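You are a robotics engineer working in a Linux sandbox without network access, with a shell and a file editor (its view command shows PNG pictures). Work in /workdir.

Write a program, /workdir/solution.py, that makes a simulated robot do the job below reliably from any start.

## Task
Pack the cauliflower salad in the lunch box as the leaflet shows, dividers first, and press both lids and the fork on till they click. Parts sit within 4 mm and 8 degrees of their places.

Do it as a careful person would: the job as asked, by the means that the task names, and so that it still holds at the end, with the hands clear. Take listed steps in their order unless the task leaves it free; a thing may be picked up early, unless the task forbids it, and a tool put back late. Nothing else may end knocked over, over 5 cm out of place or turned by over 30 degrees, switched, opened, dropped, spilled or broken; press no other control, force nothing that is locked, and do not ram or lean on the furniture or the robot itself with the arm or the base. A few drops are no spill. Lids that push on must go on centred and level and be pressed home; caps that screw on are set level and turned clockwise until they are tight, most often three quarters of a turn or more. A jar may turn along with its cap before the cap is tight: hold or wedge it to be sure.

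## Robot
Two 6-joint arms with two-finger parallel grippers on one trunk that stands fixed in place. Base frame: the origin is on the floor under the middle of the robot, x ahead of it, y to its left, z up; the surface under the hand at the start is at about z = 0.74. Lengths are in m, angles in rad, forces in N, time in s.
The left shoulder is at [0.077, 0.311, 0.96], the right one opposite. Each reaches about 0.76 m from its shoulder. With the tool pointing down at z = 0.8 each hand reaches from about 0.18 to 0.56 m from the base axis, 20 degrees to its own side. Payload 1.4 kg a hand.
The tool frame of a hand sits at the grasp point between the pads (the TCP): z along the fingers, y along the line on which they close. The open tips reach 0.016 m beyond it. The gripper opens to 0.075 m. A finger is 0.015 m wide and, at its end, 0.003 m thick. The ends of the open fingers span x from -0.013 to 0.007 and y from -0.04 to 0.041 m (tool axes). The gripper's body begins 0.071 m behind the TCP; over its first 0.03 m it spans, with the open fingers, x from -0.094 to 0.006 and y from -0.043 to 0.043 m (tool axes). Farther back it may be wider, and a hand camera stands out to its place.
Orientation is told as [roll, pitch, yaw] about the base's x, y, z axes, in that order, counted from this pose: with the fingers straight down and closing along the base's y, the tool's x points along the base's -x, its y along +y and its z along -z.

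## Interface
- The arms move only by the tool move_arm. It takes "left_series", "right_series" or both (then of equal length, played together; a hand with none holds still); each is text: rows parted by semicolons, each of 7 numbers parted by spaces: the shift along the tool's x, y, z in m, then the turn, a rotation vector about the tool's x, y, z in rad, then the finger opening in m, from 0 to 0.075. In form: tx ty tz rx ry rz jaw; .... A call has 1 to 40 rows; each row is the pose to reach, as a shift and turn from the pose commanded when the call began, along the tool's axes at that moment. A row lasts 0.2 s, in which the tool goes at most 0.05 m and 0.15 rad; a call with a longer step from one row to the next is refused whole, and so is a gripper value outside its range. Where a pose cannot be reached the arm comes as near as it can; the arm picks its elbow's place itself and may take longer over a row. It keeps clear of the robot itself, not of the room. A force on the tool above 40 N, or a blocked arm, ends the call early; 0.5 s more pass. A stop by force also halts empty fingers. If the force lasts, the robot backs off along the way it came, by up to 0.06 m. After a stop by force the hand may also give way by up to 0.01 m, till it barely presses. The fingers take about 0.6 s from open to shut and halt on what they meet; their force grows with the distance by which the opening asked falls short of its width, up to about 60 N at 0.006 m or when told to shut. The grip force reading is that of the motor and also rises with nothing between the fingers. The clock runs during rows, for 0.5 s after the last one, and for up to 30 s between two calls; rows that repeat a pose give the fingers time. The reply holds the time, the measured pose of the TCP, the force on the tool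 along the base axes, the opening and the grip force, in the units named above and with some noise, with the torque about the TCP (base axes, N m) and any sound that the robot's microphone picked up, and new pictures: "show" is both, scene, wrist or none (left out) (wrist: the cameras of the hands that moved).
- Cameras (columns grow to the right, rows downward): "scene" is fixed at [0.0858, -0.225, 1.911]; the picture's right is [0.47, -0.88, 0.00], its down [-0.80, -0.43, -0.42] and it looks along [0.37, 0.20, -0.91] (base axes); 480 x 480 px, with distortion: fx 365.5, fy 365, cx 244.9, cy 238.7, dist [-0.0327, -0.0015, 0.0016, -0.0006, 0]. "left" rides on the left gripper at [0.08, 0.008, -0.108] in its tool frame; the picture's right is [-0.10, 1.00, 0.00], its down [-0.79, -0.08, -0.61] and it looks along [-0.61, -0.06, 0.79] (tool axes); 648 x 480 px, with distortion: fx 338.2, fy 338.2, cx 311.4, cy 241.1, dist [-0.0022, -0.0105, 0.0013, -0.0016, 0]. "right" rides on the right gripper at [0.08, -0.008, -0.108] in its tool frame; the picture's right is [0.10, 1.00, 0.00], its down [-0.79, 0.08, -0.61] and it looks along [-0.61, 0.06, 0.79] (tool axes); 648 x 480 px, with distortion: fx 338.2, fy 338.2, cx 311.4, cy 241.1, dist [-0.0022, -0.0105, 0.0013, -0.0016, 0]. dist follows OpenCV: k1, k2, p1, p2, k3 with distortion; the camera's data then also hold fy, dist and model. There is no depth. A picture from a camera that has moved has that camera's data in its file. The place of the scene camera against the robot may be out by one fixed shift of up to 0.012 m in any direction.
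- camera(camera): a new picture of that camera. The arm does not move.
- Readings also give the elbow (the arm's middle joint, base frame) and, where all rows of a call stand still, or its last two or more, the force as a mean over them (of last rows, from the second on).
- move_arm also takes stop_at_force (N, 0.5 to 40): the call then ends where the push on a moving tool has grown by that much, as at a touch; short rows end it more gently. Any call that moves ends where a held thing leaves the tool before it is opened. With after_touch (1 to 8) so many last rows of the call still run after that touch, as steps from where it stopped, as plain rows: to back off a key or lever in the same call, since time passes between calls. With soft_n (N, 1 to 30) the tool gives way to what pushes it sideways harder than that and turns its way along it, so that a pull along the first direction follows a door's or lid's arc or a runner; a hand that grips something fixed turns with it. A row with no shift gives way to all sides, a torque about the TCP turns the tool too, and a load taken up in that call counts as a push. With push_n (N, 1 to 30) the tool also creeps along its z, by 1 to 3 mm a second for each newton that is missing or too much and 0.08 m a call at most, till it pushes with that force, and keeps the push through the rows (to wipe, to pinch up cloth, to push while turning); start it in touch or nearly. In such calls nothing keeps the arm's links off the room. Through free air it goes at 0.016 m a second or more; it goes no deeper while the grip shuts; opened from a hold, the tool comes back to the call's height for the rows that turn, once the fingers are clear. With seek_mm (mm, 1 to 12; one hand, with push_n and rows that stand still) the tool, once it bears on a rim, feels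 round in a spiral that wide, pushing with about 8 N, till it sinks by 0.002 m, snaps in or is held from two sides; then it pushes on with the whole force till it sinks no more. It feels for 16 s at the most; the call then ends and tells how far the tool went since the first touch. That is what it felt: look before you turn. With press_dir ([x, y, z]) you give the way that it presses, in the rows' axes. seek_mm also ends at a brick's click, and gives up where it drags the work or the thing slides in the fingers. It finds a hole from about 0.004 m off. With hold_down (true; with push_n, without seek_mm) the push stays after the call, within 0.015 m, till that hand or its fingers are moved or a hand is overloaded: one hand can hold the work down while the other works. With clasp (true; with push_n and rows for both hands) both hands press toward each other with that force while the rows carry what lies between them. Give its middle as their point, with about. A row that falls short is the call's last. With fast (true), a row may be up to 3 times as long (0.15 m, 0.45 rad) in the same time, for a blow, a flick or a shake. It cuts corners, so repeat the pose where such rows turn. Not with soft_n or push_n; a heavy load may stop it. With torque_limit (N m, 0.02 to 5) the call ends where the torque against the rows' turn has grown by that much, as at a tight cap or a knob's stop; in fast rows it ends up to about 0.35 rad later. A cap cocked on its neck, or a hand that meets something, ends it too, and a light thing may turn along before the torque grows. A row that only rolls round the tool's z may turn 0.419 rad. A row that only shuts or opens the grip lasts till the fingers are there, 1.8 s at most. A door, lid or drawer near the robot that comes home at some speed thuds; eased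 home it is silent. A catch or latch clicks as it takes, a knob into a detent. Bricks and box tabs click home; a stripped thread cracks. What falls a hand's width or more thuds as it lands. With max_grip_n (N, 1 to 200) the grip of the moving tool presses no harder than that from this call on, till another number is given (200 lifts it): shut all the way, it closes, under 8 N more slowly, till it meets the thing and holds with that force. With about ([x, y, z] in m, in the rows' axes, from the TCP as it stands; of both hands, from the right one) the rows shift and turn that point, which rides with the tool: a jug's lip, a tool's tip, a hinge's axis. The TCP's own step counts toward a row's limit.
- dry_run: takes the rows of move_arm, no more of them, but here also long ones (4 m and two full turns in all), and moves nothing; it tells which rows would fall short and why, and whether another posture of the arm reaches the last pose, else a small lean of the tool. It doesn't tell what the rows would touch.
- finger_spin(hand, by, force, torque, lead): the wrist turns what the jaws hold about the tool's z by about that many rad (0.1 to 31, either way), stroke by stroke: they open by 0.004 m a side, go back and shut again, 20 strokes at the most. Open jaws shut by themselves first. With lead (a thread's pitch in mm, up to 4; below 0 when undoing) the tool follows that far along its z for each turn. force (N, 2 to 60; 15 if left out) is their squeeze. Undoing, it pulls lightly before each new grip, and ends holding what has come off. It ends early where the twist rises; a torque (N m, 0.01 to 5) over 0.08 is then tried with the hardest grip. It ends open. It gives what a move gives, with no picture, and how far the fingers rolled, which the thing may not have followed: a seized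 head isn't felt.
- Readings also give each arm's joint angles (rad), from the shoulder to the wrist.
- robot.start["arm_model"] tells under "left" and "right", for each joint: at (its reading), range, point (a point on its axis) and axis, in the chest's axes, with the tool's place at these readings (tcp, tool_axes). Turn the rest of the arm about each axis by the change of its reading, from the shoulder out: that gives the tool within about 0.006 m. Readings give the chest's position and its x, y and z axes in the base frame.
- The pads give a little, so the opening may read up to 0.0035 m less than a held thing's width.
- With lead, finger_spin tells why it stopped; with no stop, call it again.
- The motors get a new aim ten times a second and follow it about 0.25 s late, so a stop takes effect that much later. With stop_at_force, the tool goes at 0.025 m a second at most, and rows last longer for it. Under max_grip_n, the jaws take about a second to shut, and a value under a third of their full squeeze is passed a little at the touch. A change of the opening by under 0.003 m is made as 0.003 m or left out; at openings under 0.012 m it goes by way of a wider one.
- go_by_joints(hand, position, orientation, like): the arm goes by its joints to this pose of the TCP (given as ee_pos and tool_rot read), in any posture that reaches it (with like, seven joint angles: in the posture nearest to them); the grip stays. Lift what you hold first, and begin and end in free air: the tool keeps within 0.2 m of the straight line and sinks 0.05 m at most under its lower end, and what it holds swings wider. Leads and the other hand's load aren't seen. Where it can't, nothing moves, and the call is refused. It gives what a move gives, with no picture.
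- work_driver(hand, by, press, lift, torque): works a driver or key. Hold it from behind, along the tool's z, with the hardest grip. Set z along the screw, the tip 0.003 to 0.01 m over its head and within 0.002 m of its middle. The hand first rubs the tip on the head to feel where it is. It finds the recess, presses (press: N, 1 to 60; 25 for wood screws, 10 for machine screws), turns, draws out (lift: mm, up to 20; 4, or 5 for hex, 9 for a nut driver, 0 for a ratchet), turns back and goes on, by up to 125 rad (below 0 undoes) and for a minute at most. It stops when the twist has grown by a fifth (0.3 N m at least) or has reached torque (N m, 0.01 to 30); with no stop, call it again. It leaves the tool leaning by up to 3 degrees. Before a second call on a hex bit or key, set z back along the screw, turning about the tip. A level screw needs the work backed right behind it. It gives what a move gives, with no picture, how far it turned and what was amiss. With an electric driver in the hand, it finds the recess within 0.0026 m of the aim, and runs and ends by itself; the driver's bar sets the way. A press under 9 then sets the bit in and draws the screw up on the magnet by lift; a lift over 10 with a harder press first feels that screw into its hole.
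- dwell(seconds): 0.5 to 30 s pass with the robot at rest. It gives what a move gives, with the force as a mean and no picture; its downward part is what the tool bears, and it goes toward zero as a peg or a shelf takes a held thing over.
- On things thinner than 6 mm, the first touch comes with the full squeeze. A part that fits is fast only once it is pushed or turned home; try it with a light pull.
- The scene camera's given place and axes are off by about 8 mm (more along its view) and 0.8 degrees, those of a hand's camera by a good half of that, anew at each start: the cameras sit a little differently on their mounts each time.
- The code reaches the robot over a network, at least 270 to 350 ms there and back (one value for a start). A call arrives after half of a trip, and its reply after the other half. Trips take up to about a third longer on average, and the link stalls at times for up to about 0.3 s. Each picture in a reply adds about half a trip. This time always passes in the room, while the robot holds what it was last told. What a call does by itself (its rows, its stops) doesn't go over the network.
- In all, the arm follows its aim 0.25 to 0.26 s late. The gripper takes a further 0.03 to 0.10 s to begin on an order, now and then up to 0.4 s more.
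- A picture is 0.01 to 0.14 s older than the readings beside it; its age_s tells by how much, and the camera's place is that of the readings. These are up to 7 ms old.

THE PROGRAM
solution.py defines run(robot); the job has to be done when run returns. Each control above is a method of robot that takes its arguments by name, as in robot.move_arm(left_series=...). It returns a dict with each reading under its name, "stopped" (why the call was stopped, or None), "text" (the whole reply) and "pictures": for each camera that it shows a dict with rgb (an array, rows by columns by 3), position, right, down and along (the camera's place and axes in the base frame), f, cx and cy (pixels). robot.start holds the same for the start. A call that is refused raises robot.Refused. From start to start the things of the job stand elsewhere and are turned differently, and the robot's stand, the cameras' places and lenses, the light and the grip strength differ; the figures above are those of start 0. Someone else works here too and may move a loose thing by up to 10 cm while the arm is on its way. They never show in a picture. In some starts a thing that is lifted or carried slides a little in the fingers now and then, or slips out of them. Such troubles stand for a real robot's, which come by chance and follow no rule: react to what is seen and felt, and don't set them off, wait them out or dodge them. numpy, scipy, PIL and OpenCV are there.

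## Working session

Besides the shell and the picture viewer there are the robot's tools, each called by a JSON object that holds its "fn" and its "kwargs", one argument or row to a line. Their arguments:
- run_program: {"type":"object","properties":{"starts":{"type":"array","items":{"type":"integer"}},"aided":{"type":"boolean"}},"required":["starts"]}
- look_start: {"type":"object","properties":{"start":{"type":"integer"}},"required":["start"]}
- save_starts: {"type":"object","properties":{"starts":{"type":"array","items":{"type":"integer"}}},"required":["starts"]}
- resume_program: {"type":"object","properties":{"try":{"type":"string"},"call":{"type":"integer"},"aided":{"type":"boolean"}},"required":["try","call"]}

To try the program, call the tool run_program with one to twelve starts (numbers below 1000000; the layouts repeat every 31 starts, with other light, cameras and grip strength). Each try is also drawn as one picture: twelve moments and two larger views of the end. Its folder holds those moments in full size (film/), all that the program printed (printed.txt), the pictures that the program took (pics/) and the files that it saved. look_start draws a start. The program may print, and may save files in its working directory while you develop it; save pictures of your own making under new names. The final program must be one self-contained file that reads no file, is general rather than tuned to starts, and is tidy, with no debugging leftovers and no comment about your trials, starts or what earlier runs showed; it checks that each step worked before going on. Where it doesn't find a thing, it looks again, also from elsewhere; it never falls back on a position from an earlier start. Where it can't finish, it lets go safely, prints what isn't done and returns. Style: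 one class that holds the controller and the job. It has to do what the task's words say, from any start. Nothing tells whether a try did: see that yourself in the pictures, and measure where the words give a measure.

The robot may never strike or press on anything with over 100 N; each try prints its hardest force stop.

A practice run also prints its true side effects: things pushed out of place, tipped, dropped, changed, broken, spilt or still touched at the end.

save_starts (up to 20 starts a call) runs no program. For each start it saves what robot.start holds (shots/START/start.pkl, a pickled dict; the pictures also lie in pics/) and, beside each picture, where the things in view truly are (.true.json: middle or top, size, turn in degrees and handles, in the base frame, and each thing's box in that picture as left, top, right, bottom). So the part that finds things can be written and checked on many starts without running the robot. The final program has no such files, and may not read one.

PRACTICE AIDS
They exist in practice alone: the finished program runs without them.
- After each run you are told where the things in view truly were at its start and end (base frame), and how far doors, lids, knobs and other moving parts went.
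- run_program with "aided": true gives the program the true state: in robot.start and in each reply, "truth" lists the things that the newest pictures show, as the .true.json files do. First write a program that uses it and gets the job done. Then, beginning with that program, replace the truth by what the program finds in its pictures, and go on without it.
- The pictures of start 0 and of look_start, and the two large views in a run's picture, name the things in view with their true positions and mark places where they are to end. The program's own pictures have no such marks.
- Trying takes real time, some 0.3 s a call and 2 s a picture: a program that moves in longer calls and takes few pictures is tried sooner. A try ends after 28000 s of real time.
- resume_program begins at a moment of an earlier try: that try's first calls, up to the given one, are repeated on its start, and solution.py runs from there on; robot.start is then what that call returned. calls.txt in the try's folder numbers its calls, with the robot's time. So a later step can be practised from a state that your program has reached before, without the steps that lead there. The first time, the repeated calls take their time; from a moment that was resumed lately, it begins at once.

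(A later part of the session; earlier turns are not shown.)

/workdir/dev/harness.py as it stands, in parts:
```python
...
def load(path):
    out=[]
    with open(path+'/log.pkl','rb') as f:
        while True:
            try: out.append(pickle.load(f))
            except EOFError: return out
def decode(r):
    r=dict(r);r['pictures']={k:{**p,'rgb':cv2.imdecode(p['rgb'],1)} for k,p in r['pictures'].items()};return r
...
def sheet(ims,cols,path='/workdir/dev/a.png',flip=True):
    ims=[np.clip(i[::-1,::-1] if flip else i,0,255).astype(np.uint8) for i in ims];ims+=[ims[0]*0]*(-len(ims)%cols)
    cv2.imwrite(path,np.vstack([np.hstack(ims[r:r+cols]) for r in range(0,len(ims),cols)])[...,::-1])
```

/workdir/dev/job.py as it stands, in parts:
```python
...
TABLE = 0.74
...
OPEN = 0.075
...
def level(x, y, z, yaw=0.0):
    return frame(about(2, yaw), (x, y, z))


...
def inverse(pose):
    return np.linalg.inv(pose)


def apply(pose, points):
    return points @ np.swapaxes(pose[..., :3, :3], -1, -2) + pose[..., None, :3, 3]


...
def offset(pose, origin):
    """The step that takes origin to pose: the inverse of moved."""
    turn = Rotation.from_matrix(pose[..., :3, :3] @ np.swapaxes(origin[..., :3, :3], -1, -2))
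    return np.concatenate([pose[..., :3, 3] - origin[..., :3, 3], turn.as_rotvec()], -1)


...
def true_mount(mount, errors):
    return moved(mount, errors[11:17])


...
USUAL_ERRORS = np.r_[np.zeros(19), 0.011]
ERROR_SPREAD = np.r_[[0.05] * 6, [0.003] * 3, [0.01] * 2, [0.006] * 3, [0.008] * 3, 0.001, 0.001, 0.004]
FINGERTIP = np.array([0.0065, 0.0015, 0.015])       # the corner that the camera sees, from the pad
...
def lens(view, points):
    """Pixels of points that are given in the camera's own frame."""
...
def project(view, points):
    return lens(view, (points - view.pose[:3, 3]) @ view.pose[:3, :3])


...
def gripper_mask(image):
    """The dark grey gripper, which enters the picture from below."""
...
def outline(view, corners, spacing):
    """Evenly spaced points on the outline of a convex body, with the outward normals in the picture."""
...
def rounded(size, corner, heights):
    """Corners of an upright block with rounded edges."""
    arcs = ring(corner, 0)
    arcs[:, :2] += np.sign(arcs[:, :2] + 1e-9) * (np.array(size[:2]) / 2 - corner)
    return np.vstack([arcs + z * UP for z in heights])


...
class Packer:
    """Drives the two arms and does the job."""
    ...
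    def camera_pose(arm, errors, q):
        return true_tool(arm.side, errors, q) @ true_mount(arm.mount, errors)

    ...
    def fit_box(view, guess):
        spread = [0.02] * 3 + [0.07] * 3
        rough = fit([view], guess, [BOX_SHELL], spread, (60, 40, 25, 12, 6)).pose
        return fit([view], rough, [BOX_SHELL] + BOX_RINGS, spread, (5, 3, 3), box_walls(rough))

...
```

{"fn": "run_program", "kwargs": {
  "starts": [1,3,4,5,6,7,8,9,10,11],
  "aided": true
}}

```text
start 1: the program ran to its end; ended at 399 s after 150 calls; force stops 0; side effects: none; picture: runs/011_start1/film.png
truly, at the start (base frame, m): lunch box middle [0.491, 0.037, 0.765], turned -94.0 degrees; divider middle [0.343, -0.198, 0.767], turned -93.0 degrees; divider middle [0.387, -0.2, 0.767], turned -93.0 degrees; raw floret middle [0.518, 0.527, 0.757], turned 27.0 degrees; raw floret middle [0.518, 0.353, 0.765], turned 53.0 degrees; raw floret middle [0.624, 0.433, 0.765], turned 4.0 degrees; raw floret middle [0.36, 0.514, 0.757], turned -110.0 degrees; raw floret middle [0.635, 0.512, 0.757], turned -32.0 degrees; raw floret middle [0.655, 0.352, 0.765], turned 83.0 degrees; cucumber chunk middle [0.442, 0.527, 0.752], turned -43.0 degrees; cucumber chunk middle [0.452, 0.258, 0.76], turned 40.0 degrees; cucumber chunk middle [0.54, 0.277, 0.76], turned -6.0 degrees; sweet corn cup middle [0.332, 0.196, 0.759], turned -136.0 degrees; dressing pot middle [0.344, 0.301, 0.758], turned -79.0 degrees; dressing pot lid middle [0.358, 0.426, 0.746], turned -38.0 degrees; lunch box lid middle [0.552, -0.372, 0.754], turned -89.0 degrees
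truly, at the end (base frame, m): lunch box middle [0.491, 0.037, 0.765], turned -94.0 degrees; divider middle [0.343, -0.198, 0.767], turned -93.0 degrees; divider middle [0.387, -0.2, 0.767], turned -93.0 degrees; raw floret middle [0.518, 0.527, 0.757], turned 27.0 degrees; raw floret middle [0.518, 0.353, 0.765], turned 53.0 degrees; raw floret middle [0.624, 0.433, 0.765], turned 4.0 degrees; raw floret middle [0.36, 0.514, 0.757], turned -110.0 degrees; raw floret middle [0.635, 0.512, 0.757], turned -32.0 degrees; raw floret middle [0.655, 0.352, 0.765], turned 83.0 degrees; cucumber chunk middle [0.442, 0.527, 0.752], turned -43.0 degrees; cucumber chunk middle [0.452, 0.258, 0.76], turned 40.0 degrees; cucumber chunk middle [0.54, 0.277, 0.76], turned -6.0 degrees; sweet corn cup middle [0.332, 0.196, 0.759], turned -136.0 degrees; dressing pot middle [0.344, 0.301, 0.758], turned -79.0 degrees; dressing pot lid middle [0.358, 0.426, 0.746], turned -38.0 degrees; lunch box lid middle [0.552, -0.372, 0.754], turned -89.0 degrees
misfit 1.12 stays 0 28 box err [-6.8  3.1] 0.1 111
no hover raw floret [0.635 0.512 0.757]
no hover raw floret [0.655 0.352 0.765]
creep rms [[0.7, 0.6, 1.2], [0.9, 0.4, 1.3], [0.5, 0.4, 1.0]] max [0.9 0.6 2.8 8.7 4.7 7.2]

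start 3: the program ran to its end; ended at 388 s after 151 calls; force stops 0; side effects: none; picture: runs/011_start3/film.png
truly, at the start (base frame, m): lunch box middle [0.439, -0.107, 0.765], turned -96.0 degrees; divider middle [0.311, -0.358, 0.767], turned -91.0 degrees; divider middle [0.355, -0.358, 0.767], turned -91.0 degrees; raw floret middle [0.422, 0.333, 0.765], turned -90.0 degrees; raw floret middle [0.476, 0.169, 0.765], turned 92.0 degrees; raw floret middle [0.574, 0.333, 0.765], turned 4.0 degrees; raw floret middle [0.595, 0.216, 0.765], turned 97.0 degrees; raw floret middle [0.498, 0.257, 0.765], turned 98.0 degrees; raw floret middle [0.48, 0.073, 0.757], turned -131.0 degrees; cucumber chunk middle [0.297, 0.024, 0.752], turned -170.0 degrees; cucumber chunk middle [0.329, 0.419, 0.752], turned -144.0 degrees; cucumber chunk middle [0.545, 0.421, 0.752], turned -2.0 degrees; sweet corn cup middle [0.309, 0.114, 0.759], turned -125.0 degrees; dressing pot middle [0.318, 0.207, 0.758], turned -103.0 degrees; dressing pot lid middle [0.319, 0.282, 0.746], turned 93.0 degrees; lunch box lid middle [0.523, -0.444, 0.754], turned -92.0 degrees
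truly, at the end (base frame, m): lunch box middle [0.439, -0.107, 0.765], turned -96.0 degrees; divider middle [0.311, -0.358, 0.767], turned -91.0 degrees; divider middle [0.355, -0.358, 0.767], turned -91.0 degrees; raw floret middle [0.422, 0.333, 0.765], turned -90.0 degrees; raw floret middle [0.476, 0.169, 0.765], turned 92.0 degrees; raw floret middle [0.574, 0.333, 0.765], turned 4.0 degrees; raw floret middle [0.595, 0.216, 0.765], turned 97.0 degrees; raw floret middle [0.498, 0.257, 0.765], turned 98.0 degrees; raw floret middle [0.48, 0.073, 0.757], turned -131.0 degrees; cucumber chunk middle [0.297, 0.024, 0.752], turned -170.0 degrees; cucumber chunk middle [0.329, 0.419, 0.752], turned -144.0 degrees; cucumber chunk middle [0.545, 0.421, 0.752], turned -2.0 degrees; sweet corn cup middle [0.309, 0.114, 0.759], turned -125.0 degrees; dressing pot middle [0.318, 0.207, 0.758], turned -103.0 degrees; dressing pot lid middle [0.319, 0.282, 0.746], turned 93.0 degrees; lunch box lid middle [0.523, -0.444, 0.754], turned -92.0 degrees
misfit 1.89 stays 0 28 box err [-4.7 -8.3] -1.2 104
no hover raw floret [0.595 0.216 0.765]
creep rms [[0.8, 0.5, 1.3], [0.5, 0.4, 0.7], [0.9, 0.4, 1.3]] max [1.6 0.7 3.3 8.2 6.  6.5]

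start 4: the program crashed; ended at 163 s after 63 calls; force stops 0; side effects: none; picture: runs/011_start4/film.png
truly, at the start (base frame, m): lunch box middle [0.419, -0.054, 0.765], turned -87.0 degrees; divider middle [0.33, -0.27, 0.767], turned -103.0 degrees; divider middle [0.373, -0.28, 0.767], turned -103.0 degrees; raw floret middle [0.422, 0.383, 0.765], turned -90.0 degrees; raw floret middle [0.496, 0.276, 0.765], turned 175.0 degrees; raw floret middle [0.305, 0.469, 0.757], turned -31.0 degrees; raw floret middle [0.423, 0.296, 0.765], turned -55.0 degrees; raw floret middle [0.478, 0.483, 0.757], turned -73.0 degrees; raw floret middle [0.501, 0.143, 0.757], turned 148.0 degrees; cucumber chunk middle [0.275, 0.112, 0.752], turned 84.0 degrees; cucumber chunk middle [0.363, 0.391, 0.756], turned -169.0 degrees; cucumber chunk middle [0.61, 0.261, 0.76], turned 121.0 degrees; sweet corn cup middle [0.354, 0.131, 0.759], turned -163.0 degrees; dressing pot middle [0.321, 0.267, 0.758], turned -87.0 degrees; dressing pot lid middle [0.289, 0.379, 0.746], turned 148.0 degrees; lunch box lid middle [0.508, -0.398, 0.754], turned -90.0 degrees
truly, at the end (base frame, m): lunch box middle [0.419, -0.054, 0.765], turned -87.0 degrees; divider middle [0.33, -0.27, 0.767], turned -103.0 degrees; divider middle [0.373, -0.28, 0.767], turned -103.0 degrees; raw floret middle [0.496, 0.276, 0.765], turned 175.0 degrees; raw floret middle [0.423, 0.296, 0.765], turned -55.0 degrees; raw floret middle [0.501, 0.143, 0.757], turned 148.0 degrees; cucumber chunk middle [0.275, 0.112, 0.752], turned 84.0 degrees; cucumber chunk middle [0.363, 0.391, 0.756], turned -169.0 degrees; cucumber chunk middle [0.61, 0.261, 0.76], turned 121.0 degrees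; sweet corn cup middle [0.354, 0.131, 0.759], turned -163.0 degrees; dressing pot middle [0.321, 0.267, 0.758], turned -87.0 degrees; dressing pot lid middle [0.289, 0.379, 0.746], turned 148.0 degrees; lunch box lid middle [0.508, -0.398, 0.754], turned -90.0 degrees; picnic fork middle [0.289, 0.002, 0.746], turned 100.0 degrees; leaflet middle [0.602, -0.028, 0.89], turned -90.0 degrees; divider rack middle [0.352, -0.275, 0.748], turned -103.0 degrees
ar as the arm can: row 5 (row 5: joint 4 at its end (1 is at the shoulder); short by 0.006 m and 0.035 rad)', "left joints allow a turn about the tool's z of: [0.0, 0.0]"]
   ! 56 move_arm None ['left hand out of reach, approached as far as the arm can: row 2 (row 2: joint 6 at its end (1 is at the shoulder); short by 0.003 m and 0.052 rad)', "left joints allow a turn about the tool's z of: [0.0, -0.349]"]
   ! 58 move_arm None ['left hand out of reach, approached as far as the arm can: row 1 (row 1: joint 6 at its end (1 is at the shoulder); short by 0.011 m and 0.122 rad)', "left joints allow a turn about the tool's z of: [0.0, -0.349]"]
   ! 60 move_arm None ['left hand out of reach, approached as far as the arm can: row 1 (row 1: joint 6 at its end (1 is at the shoulder); short by 0.015 m and 0.14 rad)', "left joints allow a turn about the tool's z of: [0.0, -0.349]"]
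Traceback (most recent call last):
  File "solution.py", line 20, in run
    p.calibrate(p.left,14)
    ~~~~~~~~~~~^^^^^^^^^^^
  File "/workdir/dev/job.py", line 747, in calibrate
    if not self.travel(arm, tools[spread.argmax()], margin):
           ~~~~~~~~~~~^^^^^^^^^^^^^^^^^^^^^^^^^^^^^^^^^^^^^
  File "/workdir/dev/job.py", line 622, in travel
    return path is not None and not self.drive(arm, path)
                                    ~~~~~~~~~~^^^^^^^^^^^
  File "/workdir/dev/job.py", line 535, in drive
    return self.follow(arm, self.joints(arm, path), **options)
           ~~~~~~~~~~~^^^^^^^^^^^^^^^^^^^^^^^^^^^^^^^^^^^^^^^^
  File "solution.py", line 6, in follow
    q0=arm.q.copy();r=super().follow(arm,goals,**k)
                      ~~~~~~~~~~~~~~^^^^^^^^^^^^^^^
  File "/workdir/dev/job.py", line 529, in follow
    stopped = self.play(arm, aims + aims[-1:] * 2, arm.jaw, **options)
  File "/workdir/dev/job.py", line 502, in play
    reply = self.robot.move_arm(**{arm.side + "_series": series}, **options)
  File "/workdir/dev/harness.py", line 12, in call
    r=getattr(s.r,name)(**kw);s.n+=1;s.put(name,kw,r);s.last=r
Refused: row 1 steps farther than a row can; nothing moved

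start 5: the program ran to its end; ended at 368 s after 149 calls; force stops 0; side effects: none; picture: runs/011_start5/film.png
truly, at the start (base frame, m): lunch box middle [0.445, -0.113, 0.765], turned -89.0 degrees; divider middle [0.304, -0.336, 0.767], turned -80.0 degrees; divider middle [0.347, -0.328, 0.767], turned -80.0 degrees; raw floret middle [0.434, 0.432, 0.757], turned -111.0 degrees; raw floret middle [0.485, 0.097, 0.757], turned -23.0 degrees; raw floret middle [0.567, 0.428, 0.757], turned -31.0 degrees; raw floret middle [0.585, 0.348, 0.765], turned 93.0 degrees; raw floret middle [0.498, 0.257, 0.765], turned 98.0 degrees; raw floret middle [0.605, 0.267, 0.765], turned -140.0 degrees; cucumber chunk middle [0.401, 0.219, 0.76], turned -81.0 degrees; cucumber chunk middle [0.32, 0.434, 0.752], turned -177.0 degrees; cucumber chunk middle [0.4, 0.064, 0.752], turned 63.0 degrees; sweet corn cup middle [0.309, 0.003, 0.759], turned -121.0 degrees; dressing pot middle [0.318, 0.221, 0.758], turned -123.0 degrees; dressing pot lid middle [0.323, 0.321, 0.746], turned -53.0 degrees; lunch box lid middle [0.51, -0.488, 0.754], turned 80.0 degrees
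truly, at the end (base frame, m): lunch box middle [0.445, -0.113, 0.765], turned -89.0 degrees; divider middle [0.304, -0.336, 0.767], turned -80.0 degrees; divider middle [0.347, -0.328, 0.767], turned -80.0 degrees; raw floret middle [0.434, 0.432, 0.757], turned -111.0 degrees; raw floret middle [0.485, 0.097, 0.757], turned -23.0 degrees; raw floret middle [0.567, 0.428, 0.757], turned -31.0 degrees; raw floret middle [0.585, 0.348, 0.765], turned 93.0 degrees; raw floret middle [0.498, 0.257, 0.765], turned 98.0 degrees; raw floret middle [0.605, 0.267, 0.765], turned -140.0 degrees; cucumber chunk middle [0.401, 0.219, 0.76], turned -81.0 degrees; cucumber chunk middle [0.32, 0.434, 0.752], turned -177.0 degrees; cucumber chunk middle [0.4, 0.064, 0.752], turned 63.0 degrees; sweet corn cup middle [0.309, 0.003, 0.759], turned -121.0 degrees; dressing pot middle [0.318, 0.221, 0.758], turned -123.0 degrees; dressing pot lid middle [0.323, 0.321, 0.746], turned -53.0 degrees; lunch box lid middle [0.51, -0.488, 0.754], turned 80.0 degrees
misfit 1.07 stays 0 28 box err [ -4.1 -10.9] -1.1 98
no hover raw floret [0.605 0.267 0.765]
creep rms [[0.9, 0.8, 1.8], [1.0, 0.7, 0.7], [0.6, 0.3, 1.1]] max [1.1 0.5 2.4 9.2 7.3 4.2]

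start 6: the program ran to its end; ended at 378 s after 150 calls; force stops 0; side effects: none; picture: runs/011_start6/film.png
truly, at the start (base frame, m): lunch box middle [0.503, -0.028, 0.765], turned -90.0 degrees; divider middle [0.369, -0.288, 0.767], turned -106.0 degrees; divider middle [0.412, -0.3, 0.767], turned -106.0 degrees; raw floret middle [0.519, 0.147, 0.757], turned 176.0 degrees; raw floret middle [0.523, 0.407, 0.765], turned -91.0 degrees; raw floret middle [0.624, 0.383, 0.765], turned 4.0 degrees; raw floret middle [0.333, 0.22, 0.757], turned -58.0 degrees; raw floret middle [0.556, 0.481, 0.757], turned -166.0 degrees; raw floret middle [0.341, 0.152, 0.757], turned -92.0 degrees; cucumber chunk middle [0.411, 0.467, 0.752], turned 3.0 degrees; cucumber chunk middle [0.61, 0.302, 0.76], turned -89.0 degrees; cucumber chunk middle [0.677, 0.253, 0.758], turned 116.0 degrees; sweet corn cup middle [0.417, 0.142, 0.759], turned -59.0 degrees; dressing pot middle [0.365, 0.296, 0.758], turned -157.0 degrees; dressing pot lid middle [0.365, 0.373, 0.746], turned 2.0 degrees; lunch box lid middle [0.554, -0.4, 0.754], turned -94.0 degrees
truly, at the end (base frame, m): lunch box middle [0.503, -0.028, 0.765], turned -90.0 degrees; divider middle [0.369, -0.288, 0.767], turned -106.0 degrees; divider middle [0.412, -0.3, 0.767], turned -106.0 degrees; raw floret middle [0.519, 0.147, 0.757], turned 176.0 degrees; raw floret middle [0.523, 0.407, 0.765], turned -91.0 degrees; raw floret middle [0.536, 0.342, 0.765], turned 8.0 degrees; raw floret middle [0.333, 0.22, 0.757], turned -58.0 degrees; raw floret middle [0.556, 0.481, 0.757], turned -166.0 degrees; raw floret middle [0.341, 0.152, 0.757], turned -92.0 degrees; cucumber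 chunk middle [0.411, 0.467, 0.752], turned 3.0 degrees; cucumber chunk middle [0.61, 0.302, 0.76], turned -89.0 degrees; cucumber chunk middle [0.677, 0.253, 0.758], turned 116.0 degrees; sweet corn cup middle [0.417, 0.142, 0.759], turned -59.0 degrees; dressing pot middle [0.365, 0.296, 0.758], turned -157.0 degrees; dressing pot lid middle [0.365, 0.373, 0.746], turned 2.0 degrees; lunch box lid middle [0.554, -0.4, 0.754], turned -94.0 degrees
misfit 1.14 stays 0 28 box err [  1.7 -13.5] -2.2 100
no hover cucumber chunk [0.677 0.253 0.758]
creep rms [[1.0, 0.6, 3.2], [0.7, 0.4, 2.8], [1.2, 0.4, 2.5]] max [ 3.4  0.7  5.4 12.1 10.6  7.3]

start 7: the program crashed; ended at 10 s after 6 calls; force stops 0; side effects: none; picture: runs/011_start7/film.png
truly, at the start (base frame, m): lunch box middle [0.553, 0.072, 0.765], turned -90.0 degrees; divider middle [0.412, -0.215, 0.767], turned -103.0 degrees; divider middle [0.455, -0.225, 0.767], turned -103.0 degrees; raw floret middle [0.522, 0.483, 0.765], turned -90.0 degrees; raw floret middle [0.704, 0.39, 0.765], turned 101.0 degrees; raw floret middle [0.674, 0.483, 0.765], turned 4.0 degrees; raw floret middle [0.443, 0.569, 0.757], turned 85.0 degrees; raw floret middle [0.592, 0.583, 0.757], turned -68.0 degrees; raw floret middle [0.48, 0.232, 0.757], turned -24.0 degrees; cucumber chunk middle [0.497, 0.418, 0.76], turned -10.0 degrees; cucumber chunk middle [0.462, 0.502, 0.752], turned 157.0 degrees; cucumber chunk middle [0.593, 0.255, 0.752], turned -61.0 degrees; sweet corn cup middle [0.402, 0.234, 0.759], turned 11.0 degrees; dressing pot middle [0.423, 0.397, 0.758], turned 93.0 degrees; dressing pot lid middle [0.363, 0.515, 0.746], turned -149.0 degrees; lunch box lid middle [0.642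, -0.277, 0.754], turned -89.0 degrees
truly, at the end (base frame, m): lunch box middle [0.553, 0.072, 0.765], turned -90.0 degrees; divider middle [0.412, -0.215, 0.767], turned -103.0 degrees; divider middle [0.455, -0.225, 0.767], turned -103.0 degrees; raw floret middle [0.522, 0.483, 0.765], turned -90.0 degrees; raw floret middle [0.704, 0.39, 0.765], turned 101.0 degrees; raw floret middle [0.674, 0.483, 0.765], turned 4.0 degrees; raw floret middle [0.443, 0.569, 0.757], turned 85.0 degrees; raw floret middle [0.592, 0.583, 0.757], turned -68.0 degrees; raw floret middle [0.48, 0.232, 0.757], turned -24.0 degrees; cucumber chunk middle [0.497, 0.418, 0.76], turned -10.0 degrees; cucumber chunk middle [0.462, 0.502, 0.752], turned 157.0 degrees; cucumber chunk middle [0.593, 0.255, 0.752], turned -61.0 degrees; sweet corn cup middle [0.402, 0.234, 0.759], turned 11.0 degrees; dressing pot middle [0.423, 0.397, 0.758], turned 93.0 degrees; dressing pot lid middle [0.363, 0.515, 0.746], turned -149.0 degrees; lunch box lid middle [0.642, -0.277, 0.754], turned -89.0 degrees
Traceback (most recent call last):
  File "solution.py", line 19, in run
    p.calibrate(p.right,14);p.park(p.right)
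    ~~~~~~~~~~~^^^^^^^^^^^^
  File "/workdir/dev/job.py", line 741, in calibrate
    tools = self.viewpoints(arm, self.box[:3, 3] + 0.025 * UP, (0.23, 0.27, 0.32), margin, (-0.45, -0.2, 0, 0.2, 0.45))
                                 ~~~~~~~~^^^^^^^
TypeError: 'NoneType' object is not subscriptable

start 8: the program ran to its end; ended at 372 s after 148 calls; force stops 0; side effects: none; picture: runs/011_start8/film.png
truly, at the start (base frame, m): lunch box middle [0.456, -0.045, 0.765], turned -78.0 degrees; divider middle [0.333, -0.282, 0.767], turned -90.0 degrees; divider middle [0.377, -0.282, 0.767], turned -90.0 degrees; raw floret middle [0.472, 0.383, 0.765], turned -90.0 degrees; raw floret middle [0.581, 0.303, 0.765], turned 105.0 degrees; raw floret middle [0.604, 0.474, 0.757], turned -16.0 degrees; raw floret middle [0.319, 0.261, 0.757], turned -79.0 degrees; raw floret middle [0.533, 0.127, 0.757], turned -103.0 degrees; raw floret middle [0.486, 0.47, 0.757], turned 179.0 degrees; cucumber chunk middle [0.389, 0.461, 0.752], turned -27.0 degrees; cucumber chunk middle [0.465, 0.131, 0.752], turned 96.0 degrees; cucumber chunk middle [0.656, 0.25, 0.76], turned -120.0 degrees; sweet corn cup middle [0.365, 0.166, 0.759], turned -73.0 degrees; dressing pot middle [0.381, 0.25, 0.758], turned -89.0 degrees; dressing pot lid middle [0.381, 0.383, 0.746], turned 5.0 degrees; lunch box lid middle [0.565, -0.4, 0.754], turned -97.0 degrees
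truly, at the end (base frame, m): lunch box middle [0.456, -0.045, 0.765], turned -78.0 degrees; divider middle [0.333, -0.282, 0.767], turned -90.0 degrees; divider middle [0.377, -0.282, 0.767], turned -90.0 degrees; raw floret middle [0.472, 0.383, 0.765], turned -90.0 degrees; raw floret middle [0.581, 0.303, 0.765], turned 105.0 degrees; raw floret middle [0.604, 0.474, 0.757], turned -16.0 degrees; raw floret middle [0.319, 0.261, 0.757], turned -79.0 degrees; raw floret middle [0.533, 0.127, 0.757], turned -103.0 degrees; raw floret middle [0.486, 0.47, 0.757], turned 179.0 degrees; cucumber chunk middle [0.389, 0.461, 0.752], turned -27.0 degrees; cucumber chunk middle [0.465, 0.131, 0.752], turned 96.0 degrees; cucumber chunk middle [0.656, 0.25, 0.76], turned -120.0 degrees; sweet corn cup middle [0.365, 0.166, 0.759], turned -73.0 degrees; dressing pot middle [0.381, 0.25, 0.758], turned -89.0 degrees; dressing pot lid middle [0.381, 0.383, 0.746], turned 5.0 degrees; lunch box lid middle [0.565, -0.4, 0.754], turned -97.0 degrees
misfit 1.92 stays 0 28 box err [ 3.2 -2.7] -0.4 103
no hover cucumber chunk [0.656 0.25  0.76 ]
creep rms [[0.9, 0.4, 2.2], [1.1, 0.4, 0.8], [0.9, 0.3, 1.5]] max [ 2.4  0.6  2.8  5.  14.   4.2]

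start 9: the program ran to its end; ended at 369 s after 140 calls; force stops 0; side effects: none; picture: runs/011_start9/film.png
truly, at the start (base frame, m): lunch box middle [0.444, -0.075, 0.765], turned -92.0 degrees; divider middle [0.322, -0.309, 0.767], turned -87.0 degrees; divider middle [0.366, -0.307, 0.767], turned -87.0 degrees; raw floret middle [0.282, 0.125, 0.757], turned 12.0 degrees; raw floret middle [0.495, 0.426, 0.757], turned -126.0 degrees; raw floret middle [0.601, 0.427, 0.757], turned 18.0 degrees; raw floret middle [0.453, 0.175, 0.765], turned 165.0 degrees; raw floret middle [0.3, 0.354, 0.757], turned 115.0 degrees; raw floret middle [0.573, 0.268, 0.765], turned -30.0 degrees; cucumber chunk middle [0.539, 0.179, 0.76], turned -47.0 degrees; cucumber chunk middle [0.607, 0.177, 0.76], turned -102.0 degrees; cucumber chunk middle [0.491, 0.097, 0.752], turned 21.0 degrees; sweet corn cup middle [0.294, -0.032, 0.759], turned -121.0 degrees; dressing pot middle [0.353, 0.096, 0.758], turned -63.0 degrees; dressing pot lid middle [0.31, 0.217, 0.746], turned 87.0 degrees; lunch box lid middle [0.498, -0.461, 0.754], turned -89.0 degrees
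truly, at the end (base frame, m): lunch box middle [0.444, -0.075, 0.765], turned -92.0 degrees; divider middle [0.322, -0.309, 0.767], turned -87.0 degrees; divider middle [0.366, -0.307, 0.767], turned -87.0 degrees; raw floret middle [0.282, 0.125, 0.757], turned 12.0 degrees; raw floret middle [0.495, 0.426, 0.757], turned -126.0 degrees; raw floret middle [0.601, 0.427, 0.757], turned 18.0 degrees; raw floret middle [0.453, 0.175, 0.765], turned 165.0 degrees; raw floret middle [0.3, 0.354, 0.757], turned 115.0 degrees; raw floret middle [0.573, 0.268, 0.765], turned -30.0 degrees; cucumber chunk middle [0.539, 0.179, 0.76], turned -47.0 degrees; cucumber chunk middle [0.607, 0.177, 0.76], turned -102.0 degrees; cucumber chunk middle [0.491, 0.097, 0.752], turned 21.0 degrees; sweet corn cup middle [0.294, -0.032, 0.759], turned -121.0 degrees; dressing pot middle [0.353, 0.096, 0.758], turned -63.0 degrees; dressing pot lid middle [0.31, 0.217, 0.746], turned 87.0 degrees; lunch box lid middle [0.498, -0.461, 0.754], turned -89.0 degrees
misfit 1.16 stays 0 28 box err [-0.4 17.6] 2.0 108
no hover raw floret [0.601 0.427 0.757]
no hover cucumber chunk [0.539 0.179 0.76 ]
no hover cucumber chunk [0.607 0.177 0.76 ]
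creep rms [[1.3, 0.5, 3.2], [1.0, 0.5, 1.1], [0.9, 0.3, 1.2]] max [ 1.9  0.5  2.9 12.5 12.   5.7]

start 10: the program ran to its end; ended at 398 s after 152 calls; force stops 0; side effects: none; picture: runs/011_start10/film.png
truly, at the start (base frame, m): lunch box middle [0.49, -0.019, 0.765], turned -93.0 degrees; divider middle [0.354, -0.301, 0.767], turned -67.0 degrees; divider middle [0.395, -0.284, 0.767], turned -67.0 degrees; raw floret middle [0.389, 0.271, 0.757], turned 76.0 degrees; raw floret middle [0.416, 0.228, 0.755], turned -13.0 degrees; raw floret middle [0.624, 0.383, 0.765], turned 4.0 degrees; raw floret middle [0.472, 0.307, 0.765], turned 51.0 degrees; raw floret middle [0.548, 0.307, 0.765], turned 98.0 degrees; raw floret middle [0.62, 0.473, 0.757], turned 87.0 degrees; cucumber chunk middle [0.544, 0.456, 0.752], turned 53.0 degrees; cucumber chunk middle [0.563, 0.206, 0.76], turned 75.0 degrees; cucumber chunk middle [0.344, 0.091, 0.752], turned 21.0 degrees; sweet corn cup middle [0.355, 0.175, 0.759], turned -83.0 degrees; dressing pot middle [0.323, 0.271, 0.758], turned 10.0 degrees; dressing pot lid middle [0.377, 0.397, 0.746], turned 102.0 degrees; lunch box lid middle [0.587, -0.412, 0.754], turned -92.0 degrees
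truly, at the end (base frame, m): lunch box middle [0.49, -0.019, 0.765], turned -93.0 degrees; divider middle [0.354, -0.301, 0.767], turned -67.0 degrees; divider middle [0.395, -0.284, 0.767], turned -67.0 degrees; raw floret middle [0.389, 0.271, 0.757], turned 76.0 degrees; raw floret middle [0.416, 0.228, 0.755], turned -13.0 degrees; raw floret middle [0.624, 0.383, 0.765], turned 4.0 degrees; raw floret middle [0.472, 0.307, 0.765], turned 51.0 degrees; raw floret middle [0.548, 0.307, 0.765], turned 98.0 degrees; raw floret middle [0.62, 0.473, 0.757], turned 87.0 degrees; cucumber chunk middle [0.544, 0.456, 0.752], turned 53.0 degrees; cucumber chunk middle [0.563, 0.206, 0.76], turned 75.0 degrees; cucumber chunk middle [0.344, 0.091, 0.752], turned 21.0 degrees; sweet corn cup middle [0.355, 0.175, 0.759], turned -83.0 degrees; dressing pot middle [0.323, 0.271, 0.758], turned 10.0 degrees; dressing pot lid middle [0.377, 0.397, 0.746], turned 102.0 degrees; lunch box lid middle [0.587, -0.412, 0.754], turned -92.0 degrees
misfit 1.08 stays 0 28 box err [ 1.2 -9.5] -1.8 109
creep rms [[1.0, 0.5, 1.8], [0.6, 0.5, 1.2], [1.3, 0.4, 1.7]] max [3.9 0.9 4.3 7.8 8.7 4. ]

start 11: the program ran to its end; ended at 401 s after 155 calls; force stops 0; side effects: none; picture: runs/011_start11/film.png
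truly, at the start (base frame, m): lunch box middle [0.386, 0.027, 0.765], turned -94.0 degrees; divider middle [0.248, -0.19, 0.767], turned -103.0 degrees; divider middle [0.291, -0.2, 0.767], turned -103.0 degrees; raw floret middle [0.372, 0.433, 0.765], turned -90.0 degrees; raw floret middle [0.393, 0.524, 0.757], turned -62.0 degrees; raw floret middle [0.471, 0.532, 0.757], turned -43.0 degrees; raw floret middle [0.45, 0.344, 0.765], turned 65.0 degrees; raw floret middle [0.361, 0.205, 0.757], turned 174.0 degrees; raw floret middle [0.455, 0.19, 0.757], turned -79.0 degrees; cucumber chunk middle [0.274, 0.33, 0.752], turned 4.0 degrees; cucumber chunk middle [0.442, 0.262, 0.76], turned 106.0 degrees; cucumber chunk middle [0.558, 0.281, 0.76], turned -119.0 degrees; sweet corn cup middle [0.278, 0.227, 0.759], turned -90.0 degrees; dressing pot middle [0.251, 0.159, 0.758], turned 106.0 degrees; dressing pot lid middle [0.284, 0.416, 0.746], turned -128.0 degrees; lunch box lid middle [0.448, -0.364, 0.754], turned -91.0 degrees
truly, at the end (base frame, m): lunch box middle [0.386, 0.027, 0.765], turned -94.0 degrees; divider middle [0.248, -0.19, 0.767], turned -103.0 degrees; divider middle [0.291, -0.2, 0.767], turned -103.0 degrees; raw floret middle [0.372, 0.433, 0.765], turned -90.0 degrees; raw floret middle [0.296, 0.511, 0.756], turned -75.0 degrees; raw floret middle [0.471, 0.532, 0.757], turned -43.0 degrees; raw floret middle [0.45, 0.344, 0.765], turned 65.0 degrees; raw floret middle [0.361, 0.205, 0.757], turned 174.0 degrees; raw floret middle [0.455, 0.19, 0.757], turned -79.0 degrees; cucumber chunk middle [0.274, 0.33, 0.752], turned 4.0 degrees; cucumber chunk middle [0.442, 0.262, 0.76], turned 106.0 degrees; cucumber chunk middle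 [0.558, 0.281, 0.76], turned -119.0 degrees; sweet corn cup middle [0.278, 0.227, 0.759], turned -90.0 degrees; dressing pot middle [0.251, 0.159, 0.758], turned 106.0 degrees; dressing pot lid middle [0.284, 0.416, 0.746], turned -128.0 degrees; lunch box lid middle [0.448, -0.364, 0.754], turned -91.0 degrees
   ! 34 move_arm None ["right hand out of reach, approached as far as the arm can: row 23 (row 23: the arm would meet the robot's body; short by 0.003 m and 0.035 rad)", "right joints allow a turn about the tool's z of: [0.0, -1.047]"]
misfit 1.3 stays 0 28 box err [ -7.2 -12.8] -1.4 115
no hover cucumber chunk [0.558 0.281 0.76 ]
creep rms [[0.9, 0.5, 1.5], [0.6, 0.4, 0.8], [0.8, 0.5, 0.9]] max [ 1.8  0.9  2.3  5.5 13.6  7. ]
```

```bash
cd /workdir; cat > dev/data.py <<'E'
from job import *
from harness import *
import glob
RUNS={st:(glob.glob(f'/workdir/runs/01[01]_start{st}'))[0] for st in range(12) if st not in(4,7)}
def state(st): return pickle.load(open(RUNS[st]+'/state.pkl','rb'))
def named(S,n): return [t for t in S['true'] if t['name']==n]
E
cat > dev/s8.py <<'E'
from data import *
import job
def solve(S,side,spread,extra=None):
    arm=[a for a in S['arms'] if a.side==side][0];own=[s for s in S['sight'] if s[0]==side];
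    st=max(set(s[4] for s in own),key=[s[4] for s in own].count);own=[s for s in own if s[4]==st]
    t=named(S,'lunch box')[0];B=level(*t['centre'][:2],TABLE,np.radians(t['yaw']+90))
    pic=load.cache[side];v=Record(focal=np.array([pic['f'],pic['fy']]),centre=np.array([pic['cx'],pic['cy']]),dist=pic['dist'])
    Q=np.array([s[1] for s in own]);Z=np.array([s[2] for s in own]);W=np.array([s[3] for s in own])
    def f(x):
        e=x[:20];g=offset(Packer.camera_pose(arm,e,Q)@Z,B@level(0,0,0,x[20]))
        tips=(FINGERTIP+x[21:24]+(0,OPEN/2,0))*np.array([[1,-1,1],[1,1,1]])
        return np.r_[np.einsum('nij,nj->ni',W,g).ravel(),(lens(v,apply(inverse(true_mount(arm.mount,e)),tips))-arm.tips).ravel()/.4,(e-USUAL_ERRORS)/spread,x[20]/.005,x[21:24]/extra]
    r=least_squares(f,np.r_[arm.errors,0,0,0,0],loss='soft_l1',f_scale=3,x_scale=.01)
    return r.x,2*r.cost,np.sqrt(np.diag(np.linalg.inv(r.jac.T@r.jac)))
X=[]
for st in RUNS:
    S=state(st);load.cache=pickle.load(open(RUNS[st]+'/log.pkl','rb'))[2]['pictures']
    for side in('left','right'):
        sp=ERROR_SPREAD.copy();sp[6:9]=.03;sp[9:11]=.03
        x,c,sd=solve(S,side,sp,np.array([.003,.001,.003]));X.append(x)
        sp[6:11]=1e-4;c0=solve(S,side,sp,np.array([.003,.001,.003]))[1]
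        print(st,side[0],int(c),int(c0),np.degrees(x[:6]).round(1),(x[6:9]*1e3).round(1),np.degrees(x[9:11]).round(1),(x[11:14]*1e3).round(0),np.degrees(x[17:20]).round(2),(x[21:]*1e3).round(1))
print('sd',(sd*1e3).round(1));X=np.array(X);print('mean',(X.mean(0)*1e3).round(1));print('std',(X.std(0)*1e3).round(1))
for st in RUNS:
    S=state(st);b=named(S,'lunch box')[0]['centre'];print(st,[(t['name'],(np.array(t['centre'])-b).round(3).tolist(),t['size'],t['yaw']) for t in S['true'] if t['name'] in('leaflet',) or 'board' in t['name'] or st==0 and t['name'] in('divider rack','picnic fork')])
E
OMP_NUM_THREADS=1 python dev/s8.py
```

```text
0 l 79 160 [ 0.3  1.2 -0.7 -2.8  0.1  1.3] [-15.7   1.3   6. ] [-0.  -0.4] [ 1.  2. -3.] [ 0.02 -0.01  0.4 ] [ 0.6 -0.2  0. ]
0 r 296 358 [ 0.6 -2.3 -0.1 -0.5 -0.7  0.9] [-2.7 -0.8 -7.2] [-0.4 -0. ] [ 1. -9. -7.] [0.13 0.   0.7 ] [-1.   0.6 -1.1]
1 l 109 235 [-0.3  0.  -0.3  2.2  0.8  1.3] [ 7.9 -0.1 -1.8] [ 0.2 -0.4] [ 6.  0. -0.] [ 0.04 -0.01  0.6 ] [-0.7  0.5  0.3]
1 r 82 138 [-0.1 -0.9  0.3  1.4  0.8  2.4] [ 6.4 -3.9 -1.4] [-0.5 -0.3] [ 5. -2. -2.] [ 0.06 -0.01  0.48] [-1.1  0.8  1.1]
2 l 65 168 [ 0.8 -0.3  0.4 -1.9 -2.4 -0.7] [-6.3  2.5  1.4] [ 0.1 -0.6] [-5.  5. -2.] [0.06 0.   0.32] [-1.5  0.6  0. ]
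2 r 89 164 [ 0.3 -0.2 -0.1 -2.3 -2.  -4.4] [-10.3   5.3   1. ] [ 0.2 -0.3] [-7. -1.  3.] [ 0.05 -0.    0.15] [-1.4  0.6 -0.1]
3 l 306 367 [ 0.5  0.7 -0.8  1.  -0.4 -3. ] [-1.8  2.6  1.3] [ 0.5 -0.6] [ 3.  0. -1.] [ 0.02 -0.02  0.36] [ 1.7  0.2 -1.3]
3 r 141 341 [ 0.6  0.1  0.1  1.5 -0.4 -3. ] [ 8.3 -1.7 -1.7] [-0.2 -0.8] [-0.  0.  8.] [0.05 0.   0.55] [-1.6  0.8  1.2]
5 l 102 232 [ 0.5 -0.1  0.  -1.  -2.5 -1.5] [-2.5  4.3 -2. ] [ 0.3 -0.9] [-3. -5.  1.] [ 0.08 -0.01  0.37] [-0.8  0.4 -1.5]
5 r 68 369 [ 0.2  0.2  0.5  1.2 -1.3  1.4] [7.5 2.6 0.1] [-0.3 -1. ] [ 2.  1. -5.] [ 0.04 -0.01  0.57] [0.  0.4 0.5]
6 l 90 308 [-0.4  0.3 -0.7 -2.5  2.2  0.7] [-14.6  -2.4   0.5] [-0.1 -0.1] [-1.  1.  3.] [ 0.02 -0.02  0.24] [-0.5  0.  -1. ]
6 r 115 198 [ 0.5 -0.3 -0.   2.1 -0.9  6.1] [ 9.4 -4.4 -3.2] [-0.  -0.6] [ 6.  2. -5.] [0.06 0.01 0.48] [-1.6  0.6 -0.1]
8 l 224 330 [-0.2  1.3 -0.6 -1.5  1.6 -0.6] [-9.2 -1.   4.5] [ 0.1 -0.5] [-1.  1.  6.] [-0.01 -0.    0.36] [-0.3  0.3  0.2]
8 r 84 173 [ 0.1  0.5 -0.   0.1  0.2  0.4] [ 1.5 -0.8  0.7] [-0.4 -0.9] [-0. -5. 10.] [ 0.03 -0.    0.33] [-0.7  0.5  0.2]
9 l 119 384 [-0.1 -0.2  0.7  2.5  0.9 -0.4] [13.1 -2.5  4.1] [ 0.2 -0.2] [-5. -1.  5.] [ 0.03 -0.01  0.42] [0.9 0.1 1.4]
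9 r 74 318 [-0.1 -0.2  0.3 -2.2  1.7  1.7] [-7.7 -5.4  1.8] [-0.5 -0.4] [-1. -6. -4.] [ 0.04 -0.04  0.43] [-1.   0.7  1.4]
10 l 65 191 [ 0.4 -0.3 -0.2 -1.6  0.5  1. ] [-11.1  -4.8  -1. ] [ 0.  -0.4] [4. 0. 4.] [ 0.05 -0.01  0.32] [-1.   0.4 -0.5]
10 r 113 225 [ 0.6 -0.4  0.2  0.7  0.1 -2.6] [ 8.2 -2.8  0.2] [-0.2 -0.5] [ 1. -2. -6.] [0.05 0.01 0.55] [-0.4  0.5  0.5]
11 l 175 295 [ 0.5  0.3 -0.8  0.6 -1.6 -6.7] [ 0.5  7.2 -0.2] [ 0.4 -0.7] [ 4.  8. -4.] [0.03 0.04 0.49] [-1.1  0.5  1.4]
11 r 75 480 [ 0.6 -0.6  0.5  2.6 -1.4 -1.7] [15.7  3.4 -1.3] [-0.4 -0.6] [-2. -1. -1.] [0.06 0.02 0.57] [-0.7  0.3 -0.1]
sd [5.2 5.5 5.7 3.2 1.3 3.4 1.8 1.7 1.3 2.2 2.1 0.4 0.4 0.6 1.1 1.2 2.9 0.3 0.9 2.  5.  1.1 0.6 1.9]
mean [ 4.8 -1.  -1.1 -0.4 -4.  -6.5 -0.2 -0.1  0.1 -0.9 -8.8  0.4 -0.5 -0.1 -1.4 -3.   1.   0.8 -0.   7.6 -0.  -0.6  0.4  0.1]
std [ 6.1 13.   8.  31.2 23.3 47.1  9.2  3.5  2.8  5.2  4.4  3.6  3.6  4.8  4.9  3.2  4.2  0.5  0.3  2.3  0.9  0.8  0.2  0.9]
0 []
1 []
2 []
3 []
5 []
6 []
8 []
9 []
10 []
11 []
```

```bash
cd /workdir; cat >> dev/data.py <<'E'
def mkview(pic,arm,q):
    im=pic['rgb'].astype(np.float32)
    return Record(arm=arm,q=q,image=im,pose=Packer.camera_pose(arm,arm.errors,q),focal=np.array([pic['f'],pic['fy']]),centre=np.array([pic['cx'],pic['cy']]),dist=np.array(pic['dist']),colours={},gripper=gripper_mask(im))
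def views(R,tag):
    S=pickle.load(open(R+'/state.pkl','rb'));L=load(R);out=[]
    for n,t,s,q,m in S['shots']:
        if t.startswith(tag):
            v=mkview(decode(L[n][2])['pictures'][s],[a for a in S['arms'] if a.side==s][0],q);v.tag=t;v.n=n;out.append(v)
    return S,out
def crop(v,centre,size=(100,75),sc=4,pts=(),img=None,cols=((255,0,255),(255,255,0),(0,0,255),(255,0,0))):
    c=np.rint(project(v,np.array(centre)[None])[0]-np.array(size)/2) if len(centre)==3 else np.rint(np.array(centre)-np.array(size)/2)
    M=np.array([[sc,0,(-c[0]+.5)*sc-.5],[0,sc,(-c[1]+.5)*sc-.5]])
    im=cv2.warpAffine(np.clip(v.image if img is None else img,0,255).astype(np.uint8),M,(size[0]*sc,size[1]*sc),flags=cv2.INTER_CUBIC)
    if im.ndim==2: im=np.dstack([im]*3)
    for P,col in zip(pts,cols*9):
        if len(P)==0: continue
        for u in (project(v,P) if P.shape[1]==3 else P):
            x,y=np.rint(M@np.r_[u,1]).astype(int)
            if 0<=x<im.shape[1] and 0<=y<im.shape[0]: cv2.circle(im,(int(x),int(y)),1,col,-1)
    return im
E
cat > dev/s9.py <<'E'
from data import *
S,V=views('/workdir/runs/009_start1','cal')
ims=[]
for k in(1,12,27):
    v=V[k];B=Packer.fit_box(v,S['box']).pose
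    P,_=outline(v,apply(B,BOX_SHELL.corners),.005);R=[outline(v,apply(B,r.corners),.005)[0] for r in BOX_RINGS]
    top=apply(B,rounded(BOX_SIZE,.007,(.05,)))
    for c in([-.078,.11,.025],[-.078,-.11,.025],[.07,-.03,.03]):
        ims.append(crop(v,apply(B,np.array([c]))[0],(150,130),4,[P,top,np.vstack(R)]))
sheet(ims,3)
E
OMP_NUM_THREADS=1 python dev/s9.py
```

```text
(no output)
```

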